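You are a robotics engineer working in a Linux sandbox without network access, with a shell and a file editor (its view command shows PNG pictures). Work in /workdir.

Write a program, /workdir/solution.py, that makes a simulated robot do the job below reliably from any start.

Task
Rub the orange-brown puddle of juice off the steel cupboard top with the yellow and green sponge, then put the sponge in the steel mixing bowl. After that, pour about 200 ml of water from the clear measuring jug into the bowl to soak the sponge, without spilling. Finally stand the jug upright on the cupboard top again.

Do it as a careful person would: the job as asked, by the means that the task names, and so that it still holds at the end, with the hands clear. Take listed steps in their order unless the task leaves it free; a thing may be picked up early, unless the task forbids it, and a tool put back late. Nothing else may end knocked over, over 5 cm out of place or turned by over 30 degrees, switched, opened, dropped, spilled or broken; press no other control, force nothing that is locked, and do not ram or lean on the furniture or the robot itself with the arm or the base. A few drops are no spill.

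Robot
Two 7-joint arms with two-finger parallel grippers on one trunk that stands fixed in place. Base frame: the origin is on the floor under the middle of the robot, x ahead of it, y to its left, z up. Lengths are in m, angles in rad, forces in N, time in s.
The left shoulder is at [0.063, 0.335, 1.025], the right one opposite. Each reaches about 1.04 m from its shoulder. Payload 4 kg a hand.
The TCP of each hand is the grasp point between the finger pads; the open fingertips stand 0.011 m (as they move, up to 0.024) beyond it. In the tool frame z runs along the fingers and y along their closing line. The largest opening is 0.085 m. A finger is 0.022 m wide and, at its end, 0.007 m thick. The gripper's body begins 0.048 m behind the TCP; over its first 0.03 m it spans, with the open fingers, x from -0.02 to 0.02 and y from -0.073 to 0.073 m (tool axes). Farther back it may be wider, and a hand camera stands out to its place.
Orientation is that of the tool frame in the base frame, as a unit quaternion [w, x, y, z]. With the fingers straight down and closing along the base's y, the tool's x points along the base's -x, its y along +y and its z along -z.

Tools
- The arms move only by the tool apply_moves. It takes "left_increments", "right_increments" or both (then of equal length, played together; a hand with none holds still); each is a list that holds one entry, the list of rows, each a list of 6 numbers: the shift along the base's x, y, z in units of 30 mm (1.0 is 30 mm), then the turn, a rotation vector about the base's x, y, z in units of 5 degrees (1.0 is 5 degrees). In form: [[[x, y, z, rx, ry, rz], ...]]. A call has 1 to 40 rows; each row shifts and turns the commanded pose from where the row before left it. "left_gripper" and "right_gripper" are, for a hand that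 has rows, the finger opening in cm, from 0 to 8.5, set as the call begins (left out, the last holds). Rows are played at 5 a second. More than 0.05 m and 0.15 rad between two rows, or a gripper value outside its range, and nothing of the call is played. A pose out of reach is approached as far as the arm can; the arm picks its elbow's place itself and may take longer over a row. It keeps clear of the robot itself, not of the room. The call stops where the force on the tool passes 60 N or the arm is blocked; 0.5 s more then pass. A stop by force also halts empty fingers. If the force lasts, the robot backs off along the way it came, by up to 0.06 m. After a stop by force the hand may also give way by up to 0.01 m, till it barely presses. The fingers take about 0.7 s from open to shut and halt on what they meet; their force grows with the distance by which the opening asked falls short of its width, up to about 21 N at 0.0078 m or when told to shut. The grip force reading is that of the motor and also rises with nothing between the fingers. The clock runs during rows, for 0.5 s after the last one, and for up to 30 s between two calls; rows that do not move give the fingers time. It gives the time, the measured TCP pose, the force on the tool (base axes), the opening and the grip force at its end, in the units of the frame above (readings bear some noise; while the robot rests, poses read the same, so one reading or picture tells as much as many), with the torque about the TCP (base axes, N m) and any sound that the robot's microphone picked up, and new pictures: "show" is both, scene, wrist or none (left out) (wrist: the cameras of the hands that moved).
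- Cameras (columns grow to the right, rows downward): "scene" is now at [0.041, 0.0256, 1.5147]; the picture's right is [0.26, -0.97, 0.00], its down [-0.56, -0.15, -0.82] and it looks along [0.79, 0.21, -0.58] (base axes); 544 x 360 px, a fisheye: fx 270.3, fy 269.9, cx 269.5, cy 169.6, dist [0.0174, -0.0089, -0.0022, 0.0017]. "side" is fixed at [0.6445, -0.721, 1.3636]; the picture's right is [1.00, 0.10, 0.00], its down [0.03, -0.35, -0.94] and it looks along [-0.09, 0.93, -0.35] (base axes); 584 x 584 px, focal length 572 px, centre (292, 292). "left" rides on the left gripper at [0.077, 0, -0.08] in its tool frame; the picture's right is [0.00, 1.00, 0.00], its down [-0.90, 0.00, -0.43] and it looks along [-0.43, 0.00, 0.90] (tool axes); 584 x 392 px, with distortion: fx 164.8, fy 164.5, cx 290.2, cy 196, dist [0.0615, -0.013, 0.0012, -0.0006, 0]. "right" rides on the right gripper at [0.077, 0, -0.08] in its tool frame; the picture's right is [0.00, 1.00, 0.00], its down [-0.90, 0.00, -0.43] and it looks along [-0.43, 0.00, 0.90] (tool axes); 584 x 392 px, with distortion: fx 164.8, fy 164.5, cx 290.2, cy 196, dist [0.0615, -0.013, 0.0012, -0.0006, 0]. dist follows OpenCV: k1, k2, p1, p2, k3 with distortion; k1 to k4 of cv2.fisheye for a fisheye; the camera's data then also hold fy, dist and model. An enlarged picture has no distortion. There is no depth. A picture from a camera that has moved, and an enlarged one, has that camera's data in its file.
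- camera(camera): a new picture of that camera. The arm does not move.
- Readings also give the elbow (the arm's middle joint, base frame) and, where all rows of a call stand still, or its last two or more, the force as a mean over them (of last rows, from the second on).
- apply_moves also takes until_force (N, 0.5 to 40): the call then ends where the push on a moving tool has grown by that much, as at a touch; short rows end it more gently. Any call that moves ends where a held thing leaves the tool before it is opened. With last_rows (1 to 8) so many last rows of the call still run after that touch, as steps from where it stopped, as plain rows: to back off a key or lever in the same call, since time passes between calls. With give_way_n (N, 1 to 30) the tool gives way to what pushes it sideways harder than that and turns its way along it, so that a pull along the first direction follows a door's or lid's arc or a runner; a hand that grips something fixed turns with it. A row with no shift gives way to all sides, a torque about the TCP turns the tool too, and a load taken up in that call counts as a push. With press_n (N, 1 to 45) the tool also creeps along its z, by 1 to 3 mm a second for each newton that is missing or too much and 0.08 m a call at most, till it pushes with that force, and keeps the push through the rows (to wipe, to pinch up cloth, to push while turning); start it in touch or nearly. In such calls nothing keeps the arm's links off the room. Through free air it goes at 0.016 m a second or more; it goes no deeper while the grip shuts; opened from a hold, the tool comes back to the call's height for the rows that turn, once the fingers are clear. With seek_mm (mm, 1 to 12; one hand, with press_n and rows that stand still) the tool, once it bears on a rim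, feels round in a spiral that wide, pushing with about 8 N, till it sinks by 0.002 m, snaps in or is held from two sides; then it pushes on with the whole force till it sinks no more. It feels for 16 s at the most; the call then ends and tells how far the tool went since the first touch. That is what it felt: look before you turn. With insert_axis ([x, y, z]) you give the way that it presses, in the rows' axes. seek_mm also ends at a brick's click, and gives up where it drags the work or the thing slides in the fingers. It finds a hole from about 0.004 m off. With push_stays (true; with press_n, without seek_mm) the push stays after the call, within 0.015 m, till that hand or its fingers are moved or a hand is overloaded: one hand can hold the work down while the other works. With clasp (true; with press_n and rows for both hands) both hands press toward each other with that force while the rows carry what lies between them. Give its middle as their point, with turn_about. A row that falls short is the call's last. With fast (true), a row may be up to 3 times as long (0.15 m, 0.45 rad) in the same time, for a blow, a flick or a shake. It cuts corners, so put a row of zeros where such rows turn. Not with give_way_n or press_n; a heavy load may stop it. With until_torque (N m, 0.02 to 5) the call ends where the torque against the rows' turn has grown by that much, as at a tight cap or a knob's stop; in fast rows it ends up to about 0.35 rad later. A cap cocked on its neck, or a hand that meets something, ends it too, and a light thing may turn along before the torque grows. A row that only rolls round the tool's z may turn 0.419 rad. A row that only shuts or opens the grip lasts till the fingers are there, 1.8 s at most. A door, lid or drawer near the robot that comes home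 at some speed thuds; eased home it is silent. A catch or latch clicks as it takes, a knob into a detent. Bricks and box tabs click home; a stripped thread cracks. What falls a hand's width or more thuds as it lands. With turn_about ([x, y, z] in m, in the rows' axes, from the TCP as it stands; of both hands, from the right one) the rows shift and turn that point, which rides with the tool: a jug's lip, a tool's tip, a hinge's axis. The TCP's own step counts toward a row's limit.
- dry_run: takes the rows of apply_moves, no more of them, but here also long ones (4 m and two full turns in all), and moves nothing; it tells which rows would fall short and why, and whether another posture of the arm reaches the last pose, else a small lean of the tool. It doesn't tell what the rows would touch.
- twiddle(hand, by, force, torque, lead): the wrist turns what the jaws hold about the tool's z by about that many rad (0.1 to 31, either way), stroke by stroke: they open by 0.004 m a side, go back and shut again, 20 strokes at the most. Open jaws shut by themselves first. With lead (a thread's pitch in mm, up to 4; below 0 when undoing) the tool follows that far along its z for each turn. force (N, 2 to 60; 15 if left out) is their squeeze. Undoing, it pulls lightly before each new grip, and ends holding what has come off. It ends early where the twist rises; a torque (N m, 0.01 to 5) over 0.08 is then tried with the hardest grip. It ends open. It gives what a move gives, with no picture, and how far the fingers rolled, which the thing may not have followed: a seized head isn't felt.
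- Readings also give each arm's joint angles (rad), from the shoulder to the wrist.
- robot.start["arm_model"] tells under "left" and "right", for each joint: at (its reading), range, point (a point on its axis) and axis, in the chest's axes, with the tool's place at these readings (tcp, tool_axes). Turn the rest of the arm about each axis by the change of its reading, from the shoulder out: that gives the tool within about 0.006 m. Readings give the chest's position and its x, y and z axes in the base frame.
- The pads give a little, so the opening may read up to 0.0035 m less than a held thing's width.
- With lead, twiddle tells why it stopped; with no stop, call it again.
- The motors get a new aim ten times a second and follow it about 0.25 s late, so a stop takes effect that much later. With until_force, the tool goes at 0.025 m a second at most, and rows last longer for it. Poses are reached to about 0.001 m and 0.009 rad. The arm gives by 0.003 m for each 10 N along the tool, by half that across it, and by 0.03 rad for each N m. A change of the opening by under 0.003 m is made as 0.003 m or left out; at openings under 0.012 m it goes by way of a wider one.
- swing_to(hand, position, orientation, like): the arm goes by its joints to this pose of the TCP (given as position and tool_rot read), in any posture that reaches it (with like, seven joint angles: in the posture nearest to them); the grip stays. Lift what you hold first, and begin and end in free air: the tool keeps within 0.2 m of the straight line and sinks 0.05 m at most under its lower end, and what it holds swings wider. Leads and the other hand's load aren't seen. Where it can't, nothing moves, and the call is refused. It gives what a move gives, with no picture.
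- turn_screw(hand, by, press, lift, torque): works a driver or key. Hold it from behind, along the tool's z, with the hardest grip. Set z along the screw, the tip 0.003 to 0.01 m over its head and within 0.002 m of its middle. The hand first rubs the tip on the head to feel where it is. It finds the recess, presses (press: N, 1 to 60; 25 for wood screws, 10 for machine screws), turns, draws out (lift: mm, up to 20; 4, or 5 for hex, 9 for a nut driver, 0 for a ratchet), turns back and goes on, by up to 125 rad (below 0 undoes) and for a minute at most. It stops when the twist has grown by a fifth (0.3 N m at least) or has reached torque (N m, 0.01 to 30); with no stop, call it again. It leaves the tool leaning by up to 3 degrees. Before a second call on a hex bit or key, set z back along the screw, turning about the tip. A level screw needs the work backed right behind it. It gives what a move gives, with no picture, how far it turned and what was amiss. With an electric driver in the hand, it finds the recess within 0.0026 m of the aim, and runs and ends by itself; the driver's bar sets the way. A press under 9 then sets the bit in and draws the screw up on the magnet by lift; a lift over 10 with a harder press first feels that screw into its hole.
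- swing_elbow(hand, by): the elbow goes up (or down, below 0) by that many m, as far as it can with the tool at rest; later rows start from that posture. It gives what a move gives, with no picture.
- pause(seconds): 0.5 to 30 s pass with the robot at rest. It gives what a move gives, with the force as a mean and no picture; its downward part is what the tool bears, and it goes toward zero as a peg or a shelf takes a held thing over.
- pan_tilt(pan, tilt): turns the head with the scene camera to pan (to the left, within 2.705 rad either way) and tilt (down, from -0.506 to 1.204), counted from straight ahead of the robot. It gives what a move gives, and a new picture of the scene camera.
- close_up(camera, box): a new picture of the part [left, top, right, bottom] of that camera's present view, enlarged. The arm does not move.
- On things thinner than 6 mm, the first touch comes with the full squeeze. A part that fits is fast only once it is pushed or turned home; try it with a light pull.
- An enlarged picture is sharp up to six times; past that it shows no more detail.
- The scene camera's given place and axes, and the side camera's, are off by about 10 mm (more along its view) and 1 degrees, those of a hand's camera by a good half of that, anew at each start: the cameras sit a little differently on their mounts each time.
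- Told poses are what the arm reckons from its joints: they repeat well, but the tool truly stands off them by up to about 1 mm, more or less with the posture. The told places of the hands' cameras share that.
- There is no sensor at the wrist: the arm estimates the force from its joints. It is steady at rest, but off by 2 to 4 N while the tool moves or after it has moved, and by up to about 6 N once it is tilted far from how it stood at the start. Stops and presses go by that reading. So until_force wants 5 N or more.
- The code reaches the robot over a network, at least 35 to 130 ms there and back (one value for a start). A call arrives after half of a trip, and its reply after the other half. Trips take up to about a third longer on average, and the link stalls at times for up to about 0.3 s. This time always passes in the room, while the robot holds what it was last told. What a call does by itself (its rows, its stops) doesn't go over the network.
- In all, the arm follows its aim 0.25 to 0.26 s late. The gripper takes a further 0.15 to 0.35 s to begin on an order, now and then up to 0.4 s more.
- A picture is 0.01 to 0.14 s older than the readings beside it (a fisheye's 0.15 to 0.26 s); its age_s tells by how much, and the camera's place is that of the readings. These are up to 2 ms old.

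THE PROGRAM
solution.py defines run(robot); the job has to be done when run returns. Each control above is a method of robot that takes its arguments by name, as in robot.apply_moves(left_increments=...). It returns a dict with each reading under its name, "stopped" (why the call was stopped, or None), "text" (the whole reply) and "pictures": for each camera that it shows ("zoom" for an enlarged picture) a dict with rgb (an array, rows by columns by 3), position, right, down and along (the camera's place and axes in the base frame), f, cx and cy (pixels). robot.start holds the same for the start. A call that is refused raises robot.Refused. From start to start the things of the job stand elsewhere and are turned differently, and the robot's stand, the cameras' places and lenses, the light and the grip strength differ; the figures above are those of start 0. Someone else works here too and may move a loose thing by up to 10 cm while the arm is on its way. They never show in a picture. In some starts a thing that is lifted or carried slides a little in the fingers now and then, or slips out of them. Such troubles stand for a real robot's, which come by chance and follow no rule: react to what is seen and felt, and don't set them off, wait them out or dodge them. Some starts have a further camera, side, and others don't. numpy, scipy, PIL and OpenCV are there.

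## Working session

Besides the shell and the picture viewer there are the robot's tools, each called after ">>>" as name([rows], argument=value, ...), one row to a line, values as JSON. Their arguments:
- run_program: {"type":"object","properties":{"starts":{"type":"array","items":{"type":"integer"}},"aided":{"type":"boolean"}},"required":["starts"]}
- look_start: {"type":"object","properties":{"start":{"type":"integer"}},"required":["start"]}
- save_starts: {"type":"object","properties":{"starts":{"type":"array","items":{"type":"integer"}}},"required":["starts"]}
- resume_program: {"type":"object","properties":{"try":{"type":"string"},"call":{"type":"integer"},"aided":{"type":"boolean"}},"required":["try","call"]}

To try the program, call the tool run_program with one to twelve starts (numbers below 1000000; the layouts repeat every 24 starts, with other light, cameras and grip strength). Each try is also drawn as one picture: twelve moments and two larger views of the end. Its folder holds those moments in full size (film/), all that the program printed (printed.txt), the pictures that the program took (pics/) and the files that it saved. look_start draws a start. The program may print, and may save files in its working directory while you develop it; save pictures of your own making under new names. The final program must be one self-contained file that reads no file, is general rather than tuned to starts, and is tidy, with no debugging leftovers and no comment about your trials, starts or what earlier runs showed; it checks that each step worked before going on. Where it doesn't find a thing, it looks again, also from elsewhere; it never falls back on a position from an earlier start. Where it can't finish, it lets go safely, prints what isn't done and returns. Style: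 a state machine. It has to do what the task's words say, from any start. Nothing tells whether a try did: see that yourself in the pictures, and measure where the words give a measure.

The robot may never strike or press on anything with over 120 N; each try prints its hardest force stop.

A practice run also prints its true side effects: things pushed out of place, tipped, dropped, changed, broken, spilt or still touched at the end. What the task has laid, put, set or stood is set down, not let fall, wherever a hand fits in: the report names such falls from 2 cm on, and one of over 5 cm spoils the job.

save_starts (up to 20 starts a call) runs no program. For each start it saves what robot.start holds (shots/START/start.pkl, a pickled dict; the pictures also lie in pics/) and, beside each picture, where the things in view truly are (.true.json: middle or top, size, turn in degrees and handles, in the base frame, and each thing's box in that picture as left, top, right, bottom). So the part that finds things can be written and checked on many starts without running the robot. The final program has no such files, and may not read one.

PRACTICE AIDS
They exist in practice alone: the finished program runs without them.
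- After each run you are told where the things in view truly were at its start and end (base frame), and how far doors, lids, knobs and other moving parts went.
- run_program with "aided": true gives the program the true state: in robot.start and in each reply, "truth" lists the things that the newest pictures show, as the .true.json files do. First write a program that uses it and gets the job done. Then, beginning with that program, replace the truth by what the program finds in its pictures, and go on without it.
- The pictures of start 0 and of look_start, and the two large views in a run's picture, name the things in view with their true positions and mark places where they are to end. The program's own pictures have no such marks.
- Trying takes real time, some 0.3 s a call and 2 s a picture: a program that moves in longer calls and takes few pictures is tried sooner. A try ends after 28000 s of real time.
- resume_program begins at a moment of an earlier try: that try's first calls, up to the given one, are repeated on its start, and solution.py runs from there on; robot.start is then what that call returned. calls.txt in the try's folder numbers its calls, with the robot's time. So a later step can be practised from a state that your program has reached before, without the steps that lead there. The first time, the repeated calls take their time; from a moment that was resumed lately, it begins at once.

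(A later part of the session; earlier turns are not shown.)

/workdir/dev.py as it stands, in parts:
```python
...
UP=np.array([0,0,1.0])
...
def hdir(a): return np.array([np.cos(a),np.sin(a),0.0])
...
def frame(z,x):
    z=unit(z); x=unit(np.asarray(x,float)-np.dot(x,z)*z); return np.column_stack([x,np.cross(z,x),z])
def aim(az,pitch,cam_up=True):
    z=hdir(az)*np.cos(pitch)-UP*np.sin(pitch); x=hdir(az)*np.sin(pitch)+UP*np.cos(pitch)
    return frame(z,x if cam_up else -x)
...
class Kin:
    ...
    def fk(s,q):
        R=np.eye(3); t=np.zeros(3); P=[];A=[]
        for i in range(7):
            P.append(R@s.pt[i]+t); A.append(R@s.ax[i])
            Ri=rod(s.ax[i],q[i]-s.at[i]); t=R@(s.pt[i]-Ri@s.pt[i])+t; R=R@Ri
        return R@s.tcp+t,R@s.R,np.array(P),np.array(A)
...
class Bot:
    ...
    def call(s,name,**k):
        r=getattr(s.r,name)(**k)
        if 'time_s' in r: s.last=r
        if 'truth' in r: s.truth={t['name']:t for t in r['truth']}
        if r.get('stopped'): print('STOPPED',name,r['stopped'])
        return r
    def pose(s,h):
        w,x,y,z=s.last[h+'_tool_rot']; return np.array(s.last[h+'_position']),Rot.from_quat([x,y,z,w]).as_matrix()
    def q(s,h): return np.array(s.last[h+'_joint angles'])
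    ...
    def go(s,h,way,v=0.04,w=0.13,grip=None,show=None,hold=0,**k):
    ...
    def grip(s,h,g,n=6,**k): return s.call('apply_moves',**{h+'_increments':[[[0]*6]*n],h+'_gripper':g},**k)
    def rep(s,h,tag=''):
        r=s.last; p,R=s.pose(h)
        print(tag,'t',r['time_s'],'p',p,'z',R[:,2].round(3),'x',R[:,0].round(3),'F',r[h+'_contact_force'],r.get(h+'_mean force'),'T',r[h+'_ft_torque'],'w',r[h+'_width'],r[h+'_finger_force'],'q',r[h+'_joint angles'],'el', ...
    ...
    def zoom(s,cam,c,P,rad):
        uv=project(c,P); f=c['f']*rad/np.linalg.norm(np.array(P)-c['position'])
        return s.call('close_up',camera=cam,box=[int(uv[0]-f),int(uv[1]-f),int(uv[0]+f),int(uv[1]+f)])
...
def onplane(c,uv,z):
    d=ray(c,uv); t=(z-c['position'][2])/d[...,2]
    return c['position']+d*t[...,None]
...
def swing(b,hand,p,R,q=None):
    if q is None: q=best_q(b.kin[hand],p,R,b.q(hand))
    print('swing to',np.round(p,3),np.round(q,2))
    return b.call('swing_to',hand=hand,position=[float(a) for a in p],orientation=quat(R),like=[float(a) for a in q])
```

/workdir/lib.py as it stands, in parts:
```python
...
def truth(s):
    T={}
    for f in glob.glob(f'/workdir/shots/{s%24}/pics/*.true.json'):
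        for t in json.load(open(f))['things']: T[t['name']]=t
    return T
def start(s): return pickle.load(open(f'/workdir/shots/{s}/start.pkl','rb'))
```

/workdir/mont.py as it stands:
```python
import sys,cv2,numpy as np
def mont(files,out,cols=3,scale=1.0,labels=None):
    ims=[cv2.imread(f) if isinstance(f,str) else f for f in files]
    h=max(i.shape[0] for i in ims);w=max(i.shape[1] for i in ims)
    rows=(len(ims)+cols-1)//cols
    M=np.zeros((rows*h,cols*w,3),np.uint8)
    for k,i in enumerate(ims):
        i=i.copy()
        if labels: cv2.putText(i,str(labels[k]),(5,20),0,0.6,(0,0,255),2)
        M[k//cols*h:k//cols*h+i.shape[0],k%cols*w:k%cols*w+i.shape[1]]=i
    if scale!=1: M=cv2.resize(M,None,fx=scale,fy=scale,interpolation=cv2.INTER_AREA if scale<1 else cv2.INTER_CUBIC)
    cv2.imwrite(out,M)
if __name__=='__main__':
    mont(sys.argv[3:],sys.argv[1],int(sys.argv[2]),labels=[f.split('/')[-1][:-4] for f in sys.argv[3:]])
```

```bash
cd /workdir; d=$(ls -d runs/*|tail -1); cat $d/printed.txt | sed -E 's/ q \[.*el \[[^]]*\]//; s/ x \[[^]]*\]//' | cut -c1-200 | head -34; python3 mont.py v/a.png 4 $(ls $d/pics/*zoom.png) ; python3 -c "
import cv2;i=cv2.imread('v/a.png');cv2.imwrite('v/a.png',cv2.resize(i,None,fx=0.8,fy=0.8,interpolation=cv2.INTER_AREA))"
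```

```text
Traceback (most recent call last):
  File "solution.py", line 133, in run
    swing(b,'left',np.array([0.25,0.62,1.3]),aim(0.3,np.radians(80),False))
    ~~~~~^^^^^^^^^^^^^^^^^^^^^^^^^^^^^^^^^^^^^^^^^^^^^^^^^^^^^^^^^^^^^^^^^^
  File "solution.py", line 125, in swing
    print('swing to',np.round(p,3),np.round(q,2))
                                   ~~~~~~~~^^^^^
TypeError: unsupported operand type(s) for *: 'NoneType' and 'float'ls: cannot access 'runs/008_start10/pics/*zoom.png': No such file or directory
Traceback (most recent call last):
  File "/workdir/mont.py", line 14, in <module>
    mont(sys.argv[3:],sys.argv[1],int(sys.argv[2]),labels=[f.split('/')[-1][:-4] for f in sys.argv[3:]])
    ~~~~^^^^^^^^^^^^^^^^^^^^^^^^^^^^^^^^^^^^^^^^^^^^^^^^^^^^^^^^^^^^^^^^^^^^^^^^^^^^^^^^^^^^^^^^^^^^^^^^
  File "/workdir/mont.py", line 4, in mont
    h=max(i.shape[0] for i in ims);w=max(i.shape[1] for i in ims)
ValueError: max() iterable argument is empty
```

View /workdir/v/a.png

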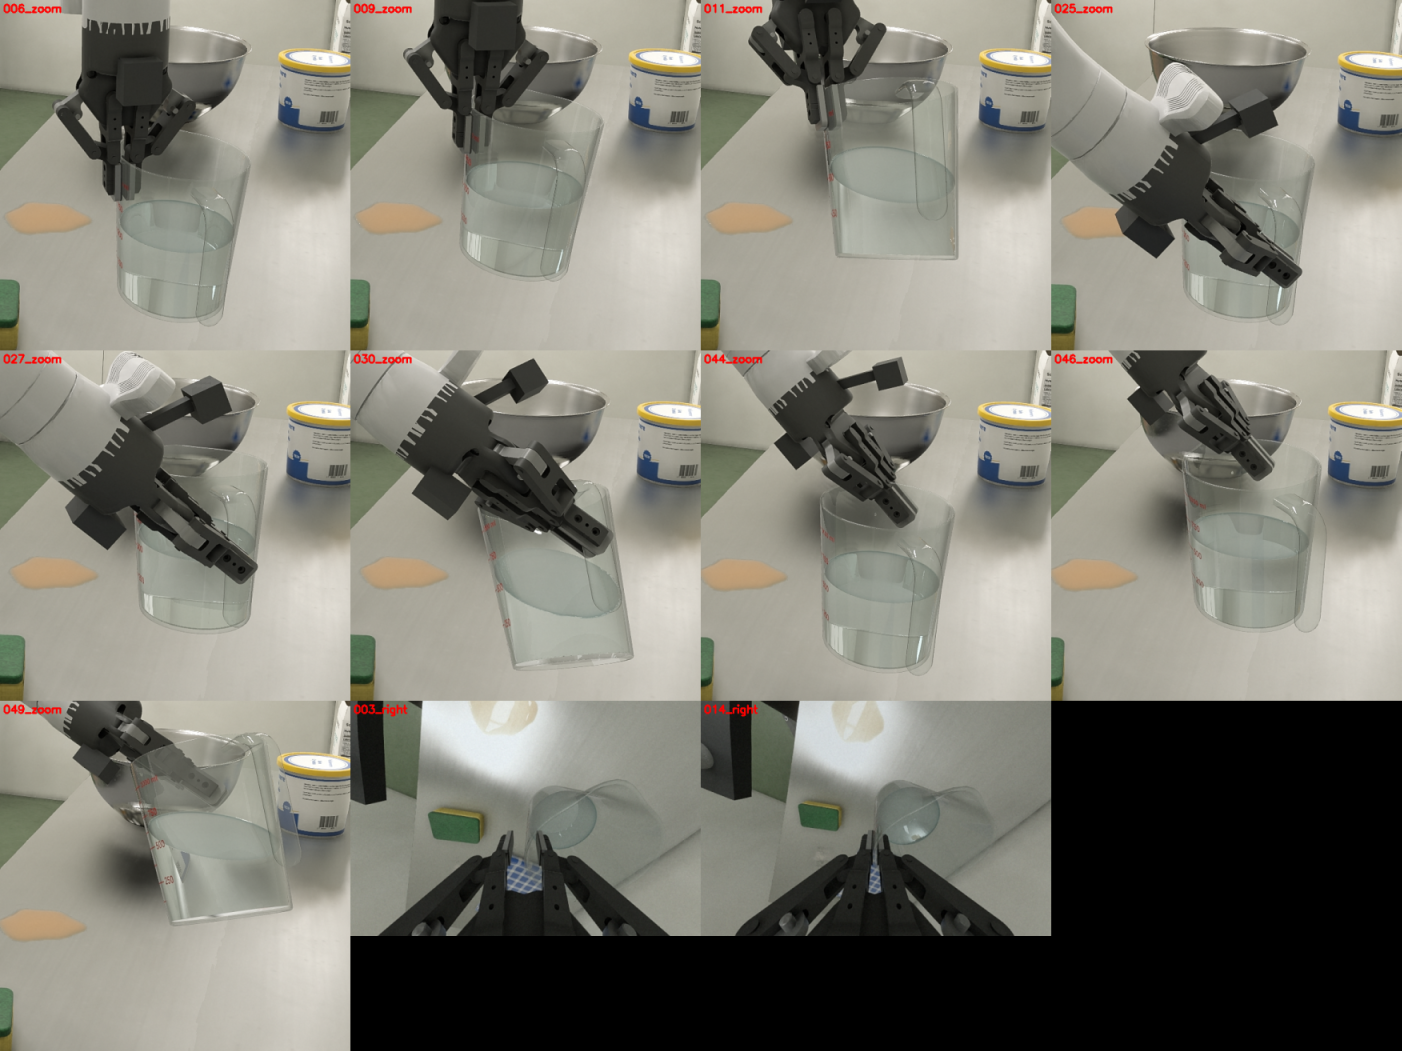

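```bash
cd /workdir; python3 - <<'E'
s=open('/workdir/e3.py').read()
s=s.replace("swing(b,'left',np.array([0.25,0.62,1.3]),aim(0.3,np.radians(80),False))","q=b.q('left'); q[0]-=1.7; p,R,_,_=b.kin['left'].fk(q); swing(b,'left',p,R,q)")
open('/workdir/e3.py','w').write(s)
E
cat dev.py e3.py > solution.py
```

```text
(no output)
```

>>> run_program(starts=[10], aided=true)

```text
start 10: the program ran to its end; ended at 83 s after 34 calls; force stops 0; side effects: none; picture: runs/009_start10/film.png
truly, at the start (base frame, m): sponge middle [0.547, -0.25, 0.916]; measuring jug middle [0.719, -0.135, 0.972], turned -62.0 degrees; steel mixing bowl middle [0.619, 0.409, 0.962], turned 98.0 degrees; steel cupboard top top [0.742, 0.0, 0.9], turned -90.0 degrees
truly, at the end (base frame, m): sponge middle [0.547, -0.25, 0.916]; measuring jug middle [0.719, -0.136, 0.972], turned -57.0 degrees; steel mixing bowl middle [0.619, 0.409, 0.962], turned 98.0 degrees; steel cupboard top top [0.742, 0.0, 0.9], turned -90.0 degrees; tea towel middle [0.798, -0.45, 0.903], its own corners [[0.684, -0.617, 0.901], [0.689, -0.615, 0.903], [0.688, -0.608, 0.904], [0.688, -0.604, 0.906]], 27% lying open
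 -3.2] [1.77, -0.89, -3.63] T [-0.03, 0.68, 0.38] w 0.0099 25.9 q [1.168, 1.028, 1.169, 0.412, -0.274, 0.873, 0.209] el [0.211, 0.0001, 1.237] {}
 JUG {'centre': [0.704, 0.29, 1.152], 'yaw': -50.0, 'tilt': 52, 'foot_top_z': [1.035, 1.268], 'handles': [[0.733, 0.256, 1.219]]}
    t 55.3 p [0.7096 0.2684 1.2382] z [ 0.927  0.19  -0.324] x [0.031 0.821 0.571] F [1.1, 0.2, -4.8] [1.18, 0.25, -4.93] T [-0.02, 0.41, 0.24] w 0.0099 25.6 q [1.171, 1.028, 1.169, 0.415, -0.272, 0.871, 0.208] el [0.21, 0.0009, 1.2371] {}
tilt52 t 58.0 p [0.7054 0.2724 1.2383] z [ 0.935  0.173 -0.308] x [0.018 0.848 0.53 ] F [0.9, -1.5, -3.3] [0.12, -1.53, -3.4] T [-0.01, 0.45, 0.42] w 0.0099 26.4 q [1.176, 1.044, 1.187, 0.389, -0.246, 0.894, 0.218] el [0.2101, 0.0049, 1.2312] {}
 JUG {'centre': [0.702, 0.29, 1.15], 'yaw': -49.0, 'tilt': 55, 'foot_top_z': [1.034, 1.267], 'handles': [[0.729, 0.259, 1.22]]}
    t 61.8 p [0.7054 0.2725 1.2383] z [ 0.935  0.174 -0.309] x [0.017 0.848 0.529] F [0.4, -1.8, -2.6] [0.39, -1.8, -2.72] T [0.0, 0.51, 0.46] w 0.0099 25.9 q [1.176, 1.044, 1.187, 0.387, -0.248, 0.894, 0.218] el [0.2101, 0.0049, 1.2312] {}
time_s: 61.8
left_position: [0.1274, 0.5772, 1.2359]
left_tool_rot: [0.0, 0.751, -0.661, 0.002]
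left_contact_force: [-1.4, 0.5, -0.7]
left_mean force: [-1.43, 0.49, -0.75]
left_ft_torque: [-0.17, -0.39, -0.11]
left_width: 0.0851
left_finger_force: 0.1
left_joint angles: [-0.586, -0.14, 0.583, 1.353, 0.079, 1.908, 2.635]
left_elbow: [0.0109, 0.3049, 1.4419]
right_position: [0.7054, 0.2725, 1.2383]
right_tool_rot: [0.228, 0.676, 0.445, 0.542]
right_contact_force: [0.4, -1.8, -2.6]
right_mean force: [0.39, -1.8, -2.72]
right_ft_torque: [0.0, 0.51, 0.46]
right_width: 0.0099
right_finger_force: 25.9
right_joint angles: [1.176, 1.044, 1.187, 0.387, -0.248, 0.894, 0.218]
right_elbow: [0.2101, 0.0049, 1.2312]
chest position: [-0.0001, 0.0002, 1.0248]
chest axes: [[1.0, 0.0, -0.0001], [0.0, 1.0, -0.0001], [0.0001, 0.0001, 1.0]]
head pan, tilt: [-0.028, 0.499]
back t 67.2 p [0.7277 0.2424 1.1638] z [ 0.711  0.493 -0.501] x [0.411 0.286 0.865] F [-0.9, 0.9, -4.0] [-0.98, 0.31, -3.38] T [-0.52, -0.03, -0.07] w 0.0099 26.1 q [1.018, 0.846, 0.771, 0.805, -0.733, 0.609, 0.209] el [0.233, -0.0631, 1.3001] {}
 JUG {'centre': [0.689, 0.312, 1.121], 'yaw': -53.0, 'tilt': 7, 'foot_top_z': [1.039, 1.203], 'handles': [[0.738, 0.248, 1.132]]}
 JUG {'centre': [0.719, -0.136, 0.972], 'yaw': -57.0, 'tilt': 0, 'foot_top_z': [0.9, 1.045], 'handles': [[0.763, -0.203, 0.98]]}
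```

```bash
cd /workdir; d=$(ls -d runs/*|tail -1); cat $d/printed.txt | sed -E 's/ q \[.*el \[[^]]*\]//; s/ x \[[^]]*\]//' | cut -c1-200 | head -30; python3 mont.py v/a.png 4 $(ls $d/pics/*zoom.png) ; python3 -c "
import cv2;i=cv2.imread('v/a.png');cv2.imwrite('v/a.png',cv2.resize(i,None,fx=0.8,fy=0.8,interpolation=cv2.INTER_AREA))"
```

```text
swing to [0.127 0.577 1.236] [-0.63 -0.14  0.55  1.35  0.08  1.91  2.64]
swing to [ 0.55 -0.25  1.17] [ 0.11 -0.09  0.26  2.05 -1.18  0.58  1.49]
at t 13.3 p [ 0.7501 -0.2115  1.0087] z [ 0.763  0.41  -0.5  ] F [-1.1, -3.6, 1.2] None T [0.22, -0.01, 0.5] w 0.0281 0.1 {}
 JUG {'centre': [0.72, -0.134, 0.972], 'yaw': -61.0, 'tilt': 0, 'foot_top_z': [0.9, 1.045], 'handles': [[0.759, -0.204, 0.98]]}
gripped t 15.8 p [ 0.7496 -0.2101  1.0086] z [ 0.759  0.421 -0.497] F [-0.6, 1.0, 1.8] [-0.94, -0.64, 1.42] T [0.59, 0.33, 0.3] w 0.0099 25.8 {}
 JUG {'centre': [0.72, -0.134, 0.973], 'yaw': -61.0, 'tilt': 0, 'foot_top_z': [0.9, 1.045], 'handles': [[0.758, -0.205, 0.98]]}
lifted t 21.3 p [ 0.7501 -0.2108  1.1892] z [ 0.764  0.41  -0.499] F [1.0, -1.1, -6.1] [0.7, -1.05, -5.75] T [-0.42, 0.12, 0.22] w 0.0099 26.1 {}
 JUG {'centre': [0.718, -0.138, 1.148], 'yaw': -58.0, 'tilt': 3, 'foot_top_z': [1.069, 1.226], 'handles': [[0.761, -0.206, 1.158]]}
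over t 28.3 p [0.7276 0.2428 1.1646] z [ 0.711  0.494 -0.5  ] F [-0.4, -1.7, -4.9] [-0.12, -1.32, -5.19] T [-0.42, -0.06, 0.19] w 0.0099 25.5 {}
 JUG {'centre': [0.688, 0.31, 1.122], 'yaw': -52.0, 'tilt': 4, 'foot_top_z': [1.043, 1.201], 'handles': [[0.738, 0.248, 1.133]]}
tilt40 t 34.2 p [0.7181 0.2562 1.234 ] z [ 0.892  0.234 -0.386] F [0.6, -1.5, -4.2] [0.31, -1.47, -4.34] T [-0.24, 0.55, 0.29] w 0.0099 26.1 {}
 JUG {'centre': [0.704, 0.288, 1.151], 'yaw': -50.0, 'tilt': 43, 'foot_top_z': [1.036, 1.267], 'handles': [[0.74, 0.246, 1.211]]}
    t 38.0 p [0.7177 0.2554 1.234 ] z [ 0.893  0.233 -0.386] F [0.5, -1.5, -5.4] [0.45, -1.31, -5.47] T [-0.13, 0.39, 0.32] w 0.0099 26.2 {}
tilt43 t 40.0 p [0.7152 0.2603 1.2352] z [ 0.906  0.216 -0.365] F [-2.4, -0.7, -6.1] [-1.55, -0.47, -5.75] T [-0.05, 0.02, 0.17] w 0.0099 25.4 {}
 JUG {'centre': [0.704, 0.289, 1.151], 'yaw': -50.0, 'tilt': 46, 'foot_top_z': [1.035, 1.267], 'handles': [[0.737, 0.25, 1.213]]}
    t 43.8 p [0.7151 0.2603 1.2354] z [ 0.906  0.216 -0.365] F [-2.4, -0.4, -6.0] [-2.38, -0.52, -6.14] T [-0.08, 0.03, 0.14] w 0.0099 25.6 {}
tilt46 t 45.8 p [0.7125 0.263  1.2378] z [ 0.915  0.205 -0.348] F [0.8, -0.1, -2.9] [0.67, -0.64, -2.85] T [-0.21, 0.47, 0.26] w 0.0099 26.0 {}
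 JUG {'centre': [0.704, 0.288, 1.152], 'yaw': -50.0, 'tilt': 48, 'foot_top_z': [1.035, 1.268], 'handles': [[0.735, 0.252, 1.217]]}
    t 49.5 p [0.7122 0.2632 1.2381] z [ 0.915  0.205 -0.348] F [0.5, 0.2, -2.9] [0.67, 0.17, -2.86] T [-0.22, 0.46, 0.21] w 0.0099 25.7 {}
tilt49 t 51.5 p [0.7099 0.2681 1.2387] z [ 0.927  0.19  -0.324] F [1.8, -0.9, -3.2] [1.77, -0.89, -3.63] T [-0.03, 0.68, 0.38] w 0.0099 25.9 {}
 JUG {'centre': [0.704, 0.29, 1.152], 'yaw': -50.0, 'tilt': 52, 'foot_top_z': [1.035, 1.268], 'handles': [[0.733, 0.256, 1.219]]}
    t 55.3 p [0.7096 0.2684 1.2382] z [ 0.927  0.19  -0.324] F [1.1, 0.2, -4.8] [1.18, 0.25, -4.93] T [-0.02, 0.41, 0.24] w 0.0099 25.6 {}
tilt52 t 58.0 p [0.7054 0.2724 1.2383] z [ 0.935  0.173 -0.308] F [0.9, -1.5, -3.3] [0.12, -1.53, -3.4] T [-0.01, 0.45, 0.42] w 0.0099 26.4 {}
 JUG {'centre': [0.702, 0.29, 1.15], 'yaw': -49.0, 'tilt': 55, 'foot_top_z': [1.034, 1.267], 'handles': [[0.729, 0.259, 1.22]]}
    t 61.8 p [0.7054 0.2725 1.2383] z [ 0.935  0.174 -0.309] F [0.4, -1.8, -2.6] [0.39, -1.8, -2.72] T [0.0, 0.51, 0.46] w 0.0099 25.9 {}
time_s: 61.8
left_position: [0.1274, 0.5772, 1.2359]
left_tool_rot: [0.0, 0.751, -0.661, 0.002]
left_contact_force: [-1.4, 0.5, -0.7]
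left_mean force: [-1.43, 0.49, -0.75]
```

View /workdir/v/a.png

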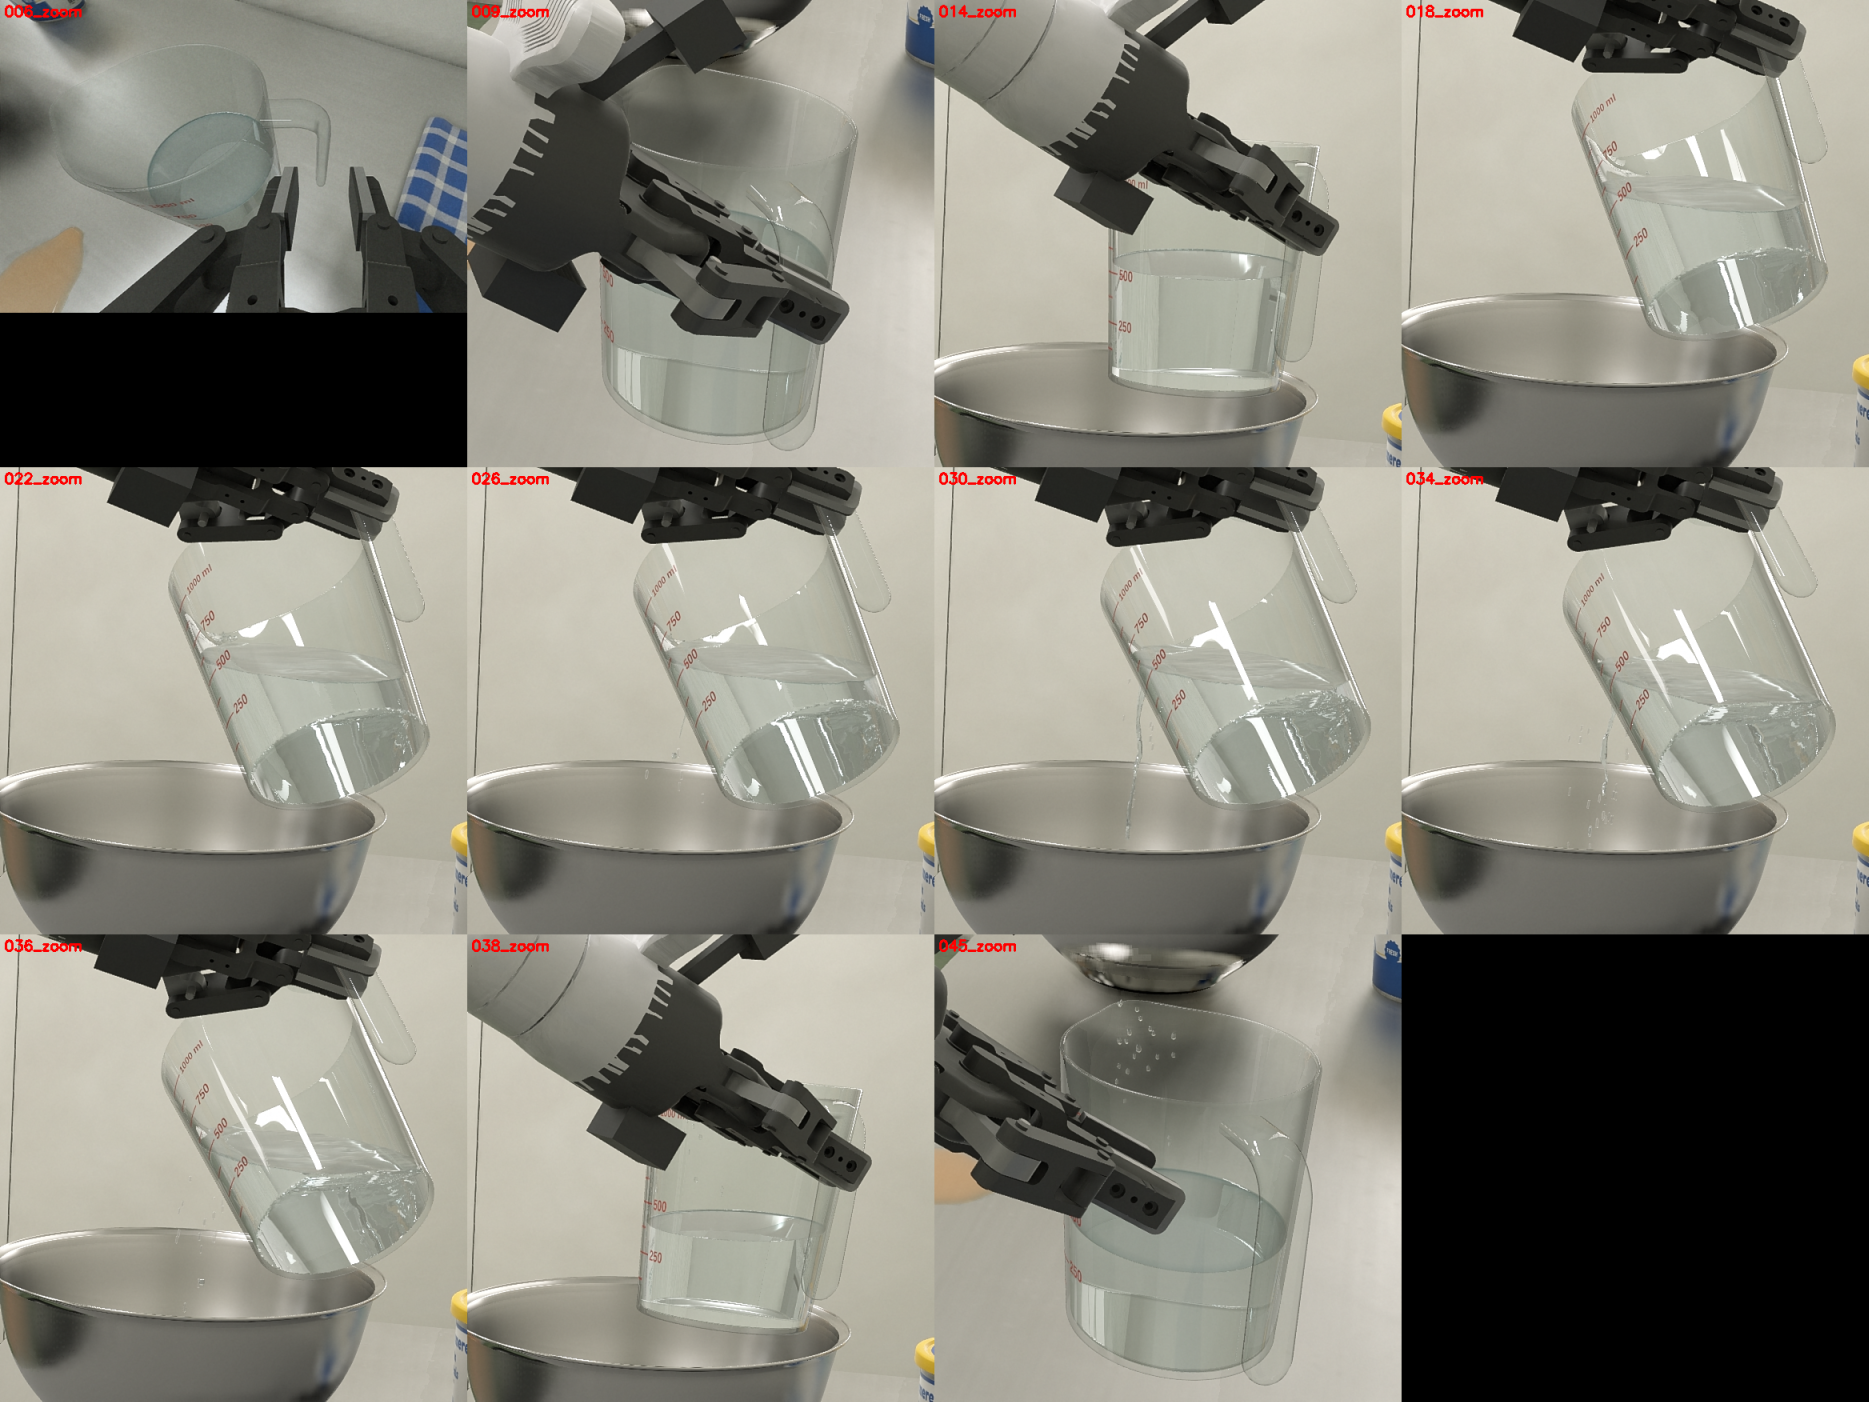

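```bash
cd /workdir; d=runs/009_start10; ls $d/pics/*.png | xargs -n1 basename | tr '\n' ' '; python3 mont.py v/a.png 3 $(ls $d/pics/*right.png | sed -n '3p;4p;7p;10p;11p') $(ls $d/pics/*scene.png | tail -1)
```

```text
000_left.png 000_right.png 000_scene.png 000_side.png 004_right.png 006_zoom.png 007_right.png 009_zoom.png 010_right.png 014_zoom.png 016_right.png 018_zoom.png 020_right.png 022_zoom.png 024_right.png 026_zoom.png 028_right.png 030_zoom.png 032_right.png 034_zoom.png 036_zoom.png 037_right.png 037_scene.png 038_zoom.png 044_right.png 045_zoom.png 
```

View /workdir/v/a.png

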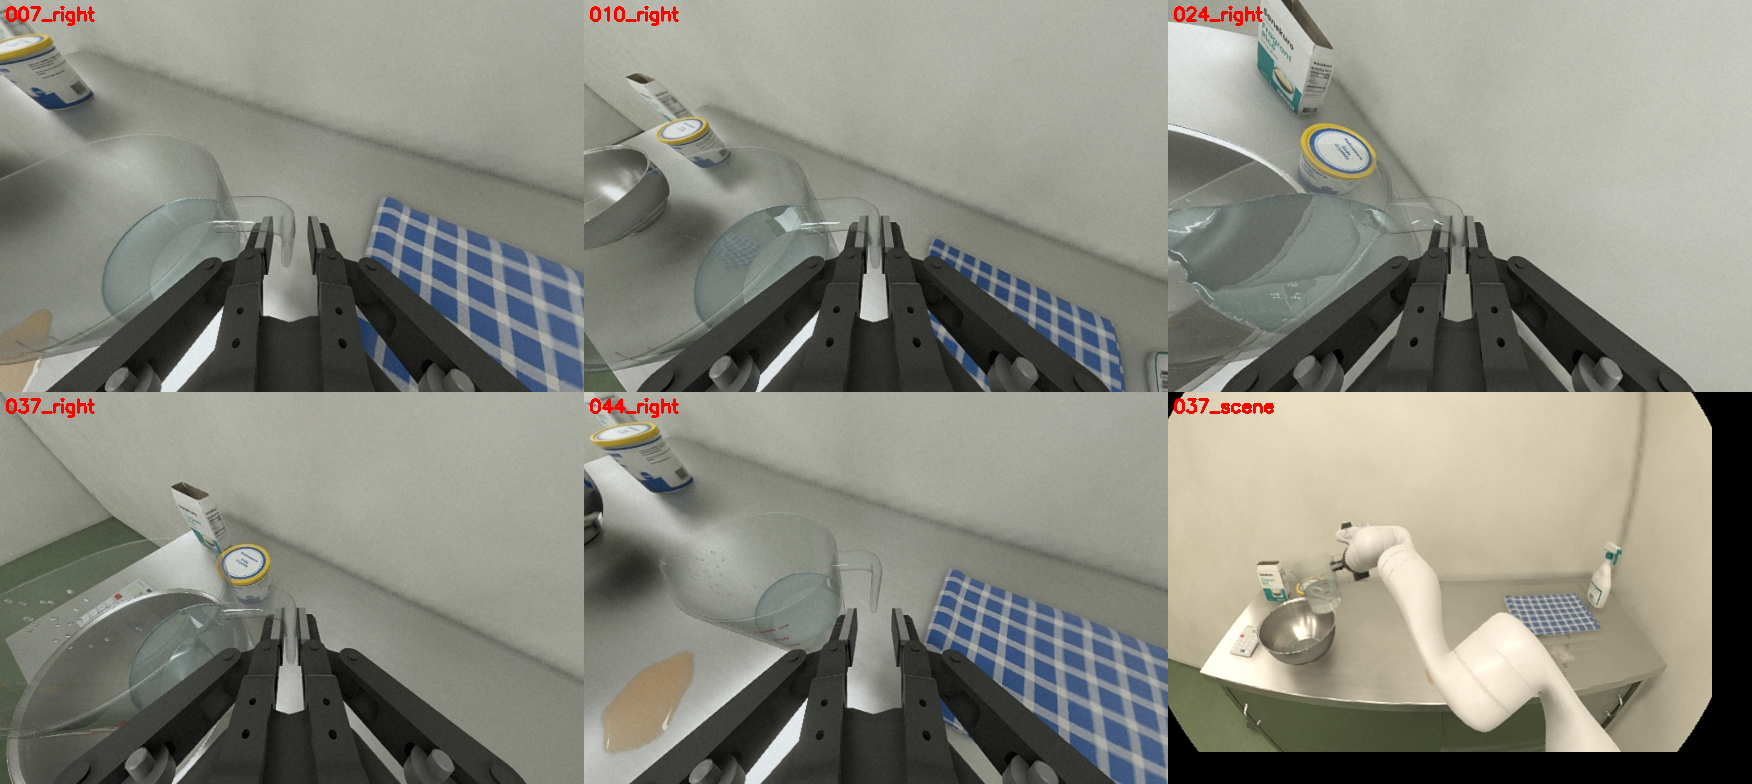

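```bash
cd /workdir; cat > e4.py <<'E'
def run(robot):
    b=Bot(robot); b.truth={t['name']:t for t in robot.start['truth']}
    side=robot.start['pictures']['side']; hand='right'; sc=robot.start['pictures']['scene']
    hsv=cv2.cvtColor(sc['rgb'],cv2.COLOR_RGB2HSV); m=(hsv[...,0]>7)&(hsv[...,0]<21)&(hsv[...,1]>70)&(hsv[...,2]>110)
    n,l,st,ce=cv2.connectedComponentsWithStats(m.astype(np.uint8)); i=1+np.argmax(st[1:,4]); P=onplane(sc,ce[i],0.9); print('puddle',P)
    S=b.truth['sponge']; c=np.array(S['centre']); K=np.array(S['corners'])[:,:2]; (_,_),(w,h),ang=cv2.minAreaRect((K*1000).astype(np.float32))
    a=np.radians(ang+(0 if w>h else 90)); L=hdir(a); L*=np.sign(L[0]); print(w,h,np.degrees(a))
    R1=frame(-UP,-L); G=np.r_[c[:2],0.928]
    swing(b,hand,np.array([0.55,-0.2,1.15]),R1)
    b.go(hand,[(G+UP*0.09,R1)],show='wrist'); b.go(hand,[(G,R1)],v=0.02); b.rep(hand,'at')
    g={0:0,22:4.8,23:4.0}[CASE(c)]; F={0:8,22:5,23:12}[CASE(c)]
    b.grip(hand,g); b.rep(hand,'grip'); b.zoom('side',side,G,0.08)
    b.go(hand,[(G+UP*0.05,R1)],v=0.02,show='wrist'); b.rep(hand,'lift'); print(b.truth['sponge'])
    R2=frame(-UP,[-1,0,0]); A=P+[0,-0.09,0.028]
    b.go(hand,[(A+UP*0.05,R2),(A+UP*0.008,R2)],v=0.02,hold=3); b.rep(hand,'over')
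    b.grip(hand,g,n=10,press_n=F); b.rep(hand,'press'); b.zoom('side',side,P,0.13); print(b.truth['sponge'])
    z=b.pose(hand)[0][2]
    b.go(hand,[(np.r_[P[0],P[1]+0.09,z],R2)],v=0.012,press_n=F); b.rep(hand,'stroke'); b.zoom('side',side,P,0.13); print(b.truth['sponge'])
    z=b.pose(hand)[0][2]
    b.go(hand,[(np.r_[P[0],P[1]-0.09,z],R2)],v=0.012,press_n=F); b.rep(hand,'stroke'); b.zoom('side',side,P,0.13); print(b.truth['sponge'])
    z=b.pose(hand)[0][2]
    b.go(hand,[(np.r_[P[0]+0.02,P[1]-0.07,z],R2),(np.r_[P[0]+0.02,P[1]+0.07,z],R2),(np.r_[P[0]-0.02,P[1]+0.07,z],R2),(np.r_[P[0]-0.02,P[1]-0.09,z],R2)],v=0.012,press_n=F); b.rep(hand,'stroke'); b.zoom('side',side,P,0.13); print(b.truth['sponge'])
    Q=b.pose(hand)[0]+UP*0.1
    for i in range(4):
        b.go(hand,[(Q-UP*0.03,R2),(Q,R2)],v=0.005); b.call('pause',seconds=1.5); b.rep(hand,'up')
        b.go(hand,[(Q+UP*0.03,R2),(Q,R2)],v=0.005); b.call('pause',seconds=1.5); b.rep(hand,'down')
def CASE(c): return 0 if abs(c[0]-0.732)<.003 else 22 if abs(c[0]-0.698)<.003 else 23
E
cat dev.py e4.py > solution.py
```

```text
(no output)
```

>>> run_program(starts=[0,22,23], aided=true)

```text
start 0: the program ran to its end; ended at 69 s after 31 calls; force stops 0; side effects: sponge is still touched; picture: runs/010_start0/film.png
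truly, at the start (base frame, m): sponge middle [0.732, -0.164, 0.916]; bowl top [0.556, 0.222, 0.904], turned 169.0 degrees; measuring jug middle [0.869, 0.178, 0.972], turned -50.0 degrees; steel mixing bowl middle [0.556, 0.222, 0.962], turned 169.0 degrees; steel cupboard top top [0.742, -0.05, 0.9], turned -90.0 degrees
truly, at the end (base frame, m): sponge middle [0.557, -0.01, 0.979]; bowl top [0.556, 0.222, 0.904], turned 169.0 degrees; measuring jug middle [0.869, 0.178, 0.972], turned -50.0 degrees; steel mixing bowl middle [0.556, 0.222, 0.962], turned 169.0 degrees; steel cupboard top top [0.742, -0.05, 0.9], turned -90.0 degrees
 [0.5, -0.121, 0.906], [0.495, -0.178, 0.909], [0.581, -0.182, 0.903]], 'top_z': 0.934}
stroke t 43.1 p [ 0.5609 -0.0032  0.9303] z [ 0.002 -0.016 -1.   ] x [-1.    -0.    -0.002] F [1.2, -7.3, 8.0] None T [0.38, -0.24, 0.03] w 0.0244 19.3 q [1.08, 1.265, 1.782, 1.082, -1.372, 1.894, -3.074] el [0.2612, 0.02, 1.1459] {}
{'name': 'sponge', 'centre': [0.561, -0.005, 0.916], 'corners': [[0.606, 0.02, 0.91], [0.52, 0.025, 0.903], [0.522, -0.037, 0.905], [0.601, -0.037, 0.906]], 'top_z': 0.934}
up t 46.8 p [ 0.5592 -0.0031  0.9448] z [-0.002  0.002 -1.   ] x [-1.    -0.008  0.002] F [-0.6, -0.2, -1.3] [-0.5, -0.22, -1.38] T [0.01, -0.24, -0.03] w 0.0235 17.7 q [1.044, 1.346, 2.005, 1.072, -1.571, 2.058, -3.054] el [0.2792, 0.018, 1.1129] {}
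down t 50.5 p [ 0.5585 -0.005   0.9632] z [-0.002  0.002 -1.   ] x [-1.    -0.008  0.002] F [-0.3, -0.9, -2.0] [-0.35, -0.97, -2.07] T [0.19, -0.21, -0.28] w 0.0235 18.1 q [1.038, 1.302, 1.984, 1.042, -1.532, 2.059, -3.063] el [0.279, 0.014, 1.1309] {}
up t 53.7 p [ 0.5586 -0.0058  0.9723] z [ 0.008  0.004 -1.   ] x [-1.    -0.008 -0.008] F [-0.5, 0.5, -1.3] [-0.61, 0.55, -1.31] T [-0.05, -0.29, 0.02] w 0.0235 18.3 q [1.04, 1.286, 1.988, 1.038, -1.524, 2.061, -3.063] el [0.2781, 0.012, 1.137] {}
down t 57.1 p [ 0.558  -0.0069  0.9858] z [ 0.006  0.004 -1.   ] x [-1.    -0.018 -0.006] F [-0.3, 0.2, -0.2] [-0.33, 0.19, -0.22] T [0.02, -0.12, -0.06] w 0.0235 17.9 q [1.037, 1.251, 1.965, 1.012, -1.492, 2.059, -3.065] el [0.2763, 0.0078, 1.151] {}
up t 60.1 p [ 0.5573 -0.0075  0.989 ] z [ 0.006  0.004 -1.   ] x [-1.    -0.018 -0.006] F [0.8, 0.5, -0.7] [0.73, 0.53, -0.76] T [-0.14, -0.12, 0.03] w 0.0235 17.7 q [1.037, 1.246, 1.965, 1.009, -1.489, 2.063, -3.067] el [0.2761, 0.0071, 1.154] {}
down t 63.4 p [ 0.5564 -0.0086  0.9984] z [ 0.016  0.006 -1.   ] x [-1.    -0.018 -0.016] F [-0.2, -0.1, -2.2] [-0.23, -0.04, -2.14] T [-0.02, -0.33, -0.05] w 0.0235 18.0 q [1.042, 1.22, 1.948, 1.005, -1.459, 2.051, -3.067] el [0.2731, 0.0061, 1.1639] {}
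up t 66.2 p [ 0.5564 -0.0086  0.9983] z [ 0.014  0.014 -1.   ] x [-1.    -0.018 -0.014] F [0.2, -0.5, -2.1] [0.15, -0.5, -2.11] T [0.22, -0.21, -0.17] w 0.0235 17.9 q [1.04, 1.218, 1.944, 1.011, -1.461, 2.051, -3.063] el [0.2729, 0.0049, 1.165] {}
down t 69.2 p [ 0.5566 -0.0095  1.0031] z [ 0.014  0.014 -1.   ] x [-1.    -0.018 -0.014] F [0.1, -0.5, -2.3] [0.12, -0.52, -2.27] T [-0.01, -0.09, -0.19] w 0.0235 18.3 q [1.037, 1.21, 1.943, 1.0, -1.457, 2.056, -3.067] el [0.274, 0.0031, 1.1679] {}

start 22: the program ran to its end; ended at 82 s after 31 calls; force stops 0; side effects: none; picture: runs/010_start22/film.png
truly, at the start (base frame, m): sponge middle [0.698, 0.014, 0.916]; bowl top [0.586, 0.311, 0.904], turned 18.0 degrees; measuring jug middle [0.872, -0.065, 0.972], turned 57.0 degrees; steel mixing bowl middle [0.586, 0.311, 0.962], turned 18.0 degrees; steel cupboard top top [0.742, -0.05, 0.9], turned -90.0 degrees
truly, at the end (base frame, m): sponge middle [0.698, 0.014, 0.916]; bowl top [0.586, 0.311, 0.904], turned 18.0 degrees; measuring jug middle [0.872, -0.065, 0.972], turned 57.0 degrees; steel mixing bowl middle [0.586, 0.311, 0.962], turned 18.0 degrees; steel cupboard top top [0.742, -0.05, 0.9], turned -90.0 degrees
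 0.014, 0.916], 'corners': [[0.718, 0.064, 0.903], [0.659, 0.051, 0.903], [0.678, -0.036, 0.917], [0.737, -0.023, 0.903]], 'top_z': 0.932}
stroke t 36.9 p [ 0.5126 -0.1417  0.921 ] z [ 0.     0.004 -1.   ] x [-1.     0.002  0.   ] F [-0.3, 0.7, 5.6] None T [0.18, 0.24, 0.07] w 0.0483 0.7 q [0.279, 0.55, -0.175, 1.541, 0.101, 1.058, 2.662] el [0.2719, -0.2752, 1.3841] {}
{'name': 'sponge', 'centre': [0.698, 0.014, 0.916], 'corners': [[0.718, 0.064, 0.903], [0.659, 0.051, 0.903], [0.678, -0.036, 0.917], [0.737, -0.023, 0.903]], 'top_z': 0.932}
up t 44.0 p [ 0.5126 -0.1425  1.02  ] z [ 0.004 -0.006 -1.   ] x [-1.     0.002 -0.004] F [1.2, -2.7, 1.6] [1.27, -2.71, 1.57] T [0.25, 0.24, -0.21] w 0.0483 0.1 q [0.272, 0.464, -0.197, 1.349, 0.099, 1.339, 2.667] el [0.2419, -0.2848, 1.4019] {}
down t 49.6 p [ 0.5124 -0.1412  1.0209] z [ 0.002 -0.    -1.   ] x [-1.     0.002 -0.002] F [0.8, -2.2, 0.1] [0.91, -2.16, 0.11] T [0.31, -0.06, 0.17] w 0.0483 0.0 q [0.264, 0.464, -0.208, 1.346, 0.096, 1.34, 2.667] el [0.2432, -0.287, 1.4011] {}
up t 54.8 p [ 0.5127 -0.1427  1.0212] z [-0.006 -0.004 -1.   ] x [-1.    -0.006  0.006] F [0.9, -2.0, 0.5] [0.84, -2.02, 0.47] T [0.29, 0.01, -0.09] w 0.0483 0.2 q [0.274, 0.468, -0.187, 1.337, 0.086, 1.351, 2.686] el [0.243, -0.284, 1.401] {}
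down t 60.1 p [ 0.5125 -0.141   1.021 ] z [ 0.002 -0.    -1.   ] x [-1.     0.004 -0.002] F [1.2, -1.3, 0.9] [1.18, -1.28, 0.9] T [0.24, 0.17, 0.13] w 0.0483 0.0 q [0.272, 0.464, -0.195, 1.346, 0.089, 1.339, 2.672] el [0.242, -0.2851, 1.4019] {}
up t 65.5 p [ 0.5124 -0.1418  1.0209] z [ 0.002 -0.    -1.   ] x [-1.     0.004 -0.002] F [1.2, -0.9, 1.2] [1.25, -0.9, 1.26] T [0.14, 0.12, -0.22] w 0.0483 0.0 q [0.265, 0.464, -0.204, 1.347, 0.093, 1.339, 2.669] el [0.242, -0.286, 1.4019] {}
down t 71.0 p [ 0.5126 -0.1421  1.0211] z [ 0.  0. -1.] x [-1.    -0.006 -0.   ] F [1.0, -0.5, 1.4] [1.09, -0.44, 1.36] T [0.15, 0.22, 0.09] w 0.0481 0.0 q [0.257, 0.464, -0.215, 1.346, 0.098, 1.34, 2.674] el [0.2431, -0.288, 1.402] {}
up t 76.5 p [ 0.5126 -0.1415  1.0211] z [-0.004  0.006 -1.   ] x [-1.    -0.004  0.004] F [-0.7, 2.0, -0.3] [-0.64, 1.97, -0.33] T [-0.32, -0.14, -0.1] w 0.0483 0.1 q [0.269, 0.464, -0.19, 1.342, 0.079, 1.342, 2.69] el [0.2422, -0.286, 1.4009] {}
down t 81.7 p [ 0.5129 -0.1409  1.0213] z [-0.002  0.    -1.   ] x [-1.     0.006  0.002] F [1.3, 0.1, 0.7] [1.19, 0.06, 0.67] T [0.06, 0.23, 0.21] w 0.0483 0.0 q [0.272, 0.466, -0.195, 1.34, 0.089, 1.344, 2.67] el [0.243, -0.285, 1.401] {}

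start 23: the program ran to its end; ended at 58 s after 36 calls; force stops 0; side effects: sponge is still touched; picture: runs/010_start23/film.png
truly, at the start (base frame, m): sponge middle [0.574, -0.243, 0.916]; measuring jug middle [0.829, -0.035, 0.972], turned 86.0 degrees; steel mixing bowl middle [0.665, 0.27, 0.962], turned -25.0 degrees; steel cupboard top top [0.742, -0.05, 0.9], turned -90.0 degrees
truly, at the end (base frame, m): sponge middle [0.169, 0.052, 0.933]; measuring jug middle [0.829, -0.035, 0.972], turned 86.0 degrees; steel mixing bowl middle [0.665, 0.27, 0.962], turned -25.0 degrees; steel cupboard top top [0.742, -0.05, 0.9], turned -90.0 degrees
truly, parts that move: right steel cupboard sliding door slides from 0 (shut) to 640 (open) mm: 0 at the start, 0 to 0 on the way, 0 at the end
s': [[0.172, 0.15, 0.926], [0.116, 0.085, 0.925], [0.164, 0.044, 0.925], [0.22, 0.11, 0.925]], 'top_z': 0.956}
stroke t 34.4 p [0.1675 0.0516 0.9383] z [ 0.004  0.006 -1.   ] x [-0.647 -0.763 -0.007] F [-0.2, 1.1, 0.0] None T [-0.12, 0.11, 0.09] w 0.0421 7.2 q [2.096, 0.508, 1.161, 1.869, -0.524, 1.105, -3.011] el [-0.0371, -0.1441, 1.3899] {}
{'name': 'sponge', 'centre': [0.168, 0.052, 0.919], 'corners': [[0.172, 0.105, 0.907], [0.116, 0.04, 0.906], [0.164, -0.001, 0.906], [0.22, 0.064, 0.906]], 'top_z': 0.937}
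up t 37.9 p [0.1678 0.0515 0.9522] z [ 0.004  0.008 -1.   ] x [-0.771 -0.636 -0.008] F [-0.2, -0.4, -0.2] [-0.35, -0.4, -0.27] T [0.14, 0.02, -0.05] w 0.0421 6.3 q [2.19, 0.611, 1.393, 1.845, -0.642, 1.239, -3.054] el [-0.074, -0.1229, 1.366] {}
down t 40.7 p [0.1678 0.0515 0.9522] z [ 0.004  0.008 -1.   ] x [-0.771 -0.636 -0.008] F [-0.4, -0.4, -0.3] [-0.35, -0.4, -0.3] T [0.14, -0.02, -0.06] w 0.0421 7.1 q [2.19, 0.611, 1.393, 1.845, -0.642, 1.239, -3.054] el [-0.074, -0.1229, 1.366] {}
up t 43.5 p [0.1678 0.0515 0.9522] z [ 0.004  0.008 -1.   ] x [-0.771 -0.636 -0.008] F [-0.5, -0.3, -0.2] [-0.36, -0.4, -0.3] T [0.11, -0.03, -0.06] w 0.0421 6.6 q [2.19, 0.611, 1.393, 1.845, -0.642, 1.239, -3.054] el [-0.074, -0.1229, 1.366] {}
down t 46.3 p [0.1678 0.0515 0.9522] z [ 0.004  0.008 -1.   ] x [-0.771 -0.636 -0.008] F [-0.3, -0.3, -0.3] [-0.38, -0.42, -0.29] T [0.15, 0.0, -0.06] w 0.0421 7.1 q [2.19, 0.611, 1.393, 1.845, -0.642, 1.239, -3.054] el [-0.074, -0.1229, 1.366] {}
up t 49.0 p [0.1678 0.0515 0.9522] z [ 0.004  0.008 -1.   ] x [-0.771 -0.636 -0.008] F [-0.5, -0.2, -0.4] [-0.36, -0.41, -0.3] T [0.12, -0.03, -0.05] w 0.0421 7.2 q [2.19, 0.611, 1.393, 1.845, -0.642, 1.239, -3.054] el [-0.074, -0.1229, 1.366] {}
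down t 51.9 p [0.1678 0.0515 0.9522] z [ 0.004  0.008 -1.   ] x [-0.771 -0.636 -0.008] F [-0.4, -0.2, -0.3] [-0.36, -0.39, -0.3] T [0.12, -0.02, -0.05] w 0.0421 6.5 q [2.19, 0.611, 1.393, 1.845, -0.642, 1.239, -3.054] el [-0.074, -0.1229, 1.366] {}
up t 54.8 p [0.1678 0.0515 0.9522] z [ 0.004  0.008 -1.   ] x [-0.771 -0.636 -0.008] F [-0.4, -0.4, -0.2] [-0.36, -0.39, -0.31] T [0.14, -0.02, -0.05] w 0.0421 7.2 q [2.19, 0.611, 1.393, 1.845, -0.642, 1.239, -3.054] el [-0.074, -0.1229, 1.366] {}
down t 57.5 p [0.1678 0.0515 0.9522] z [ 0.004  0.008 -1.   ] x [-0.771 -0.636 -0.008] F [-0.3, -0.2, -0.2] [-0.38, -0.38, -0.32] T [0.14, -0.01, -0.04] w 0.0421 7.1 q [2.19, 0.611, 1.393, 1.845, -0.642, 1.239, -3.054] el [-0.074, -0.1229, 1.366] {}
```

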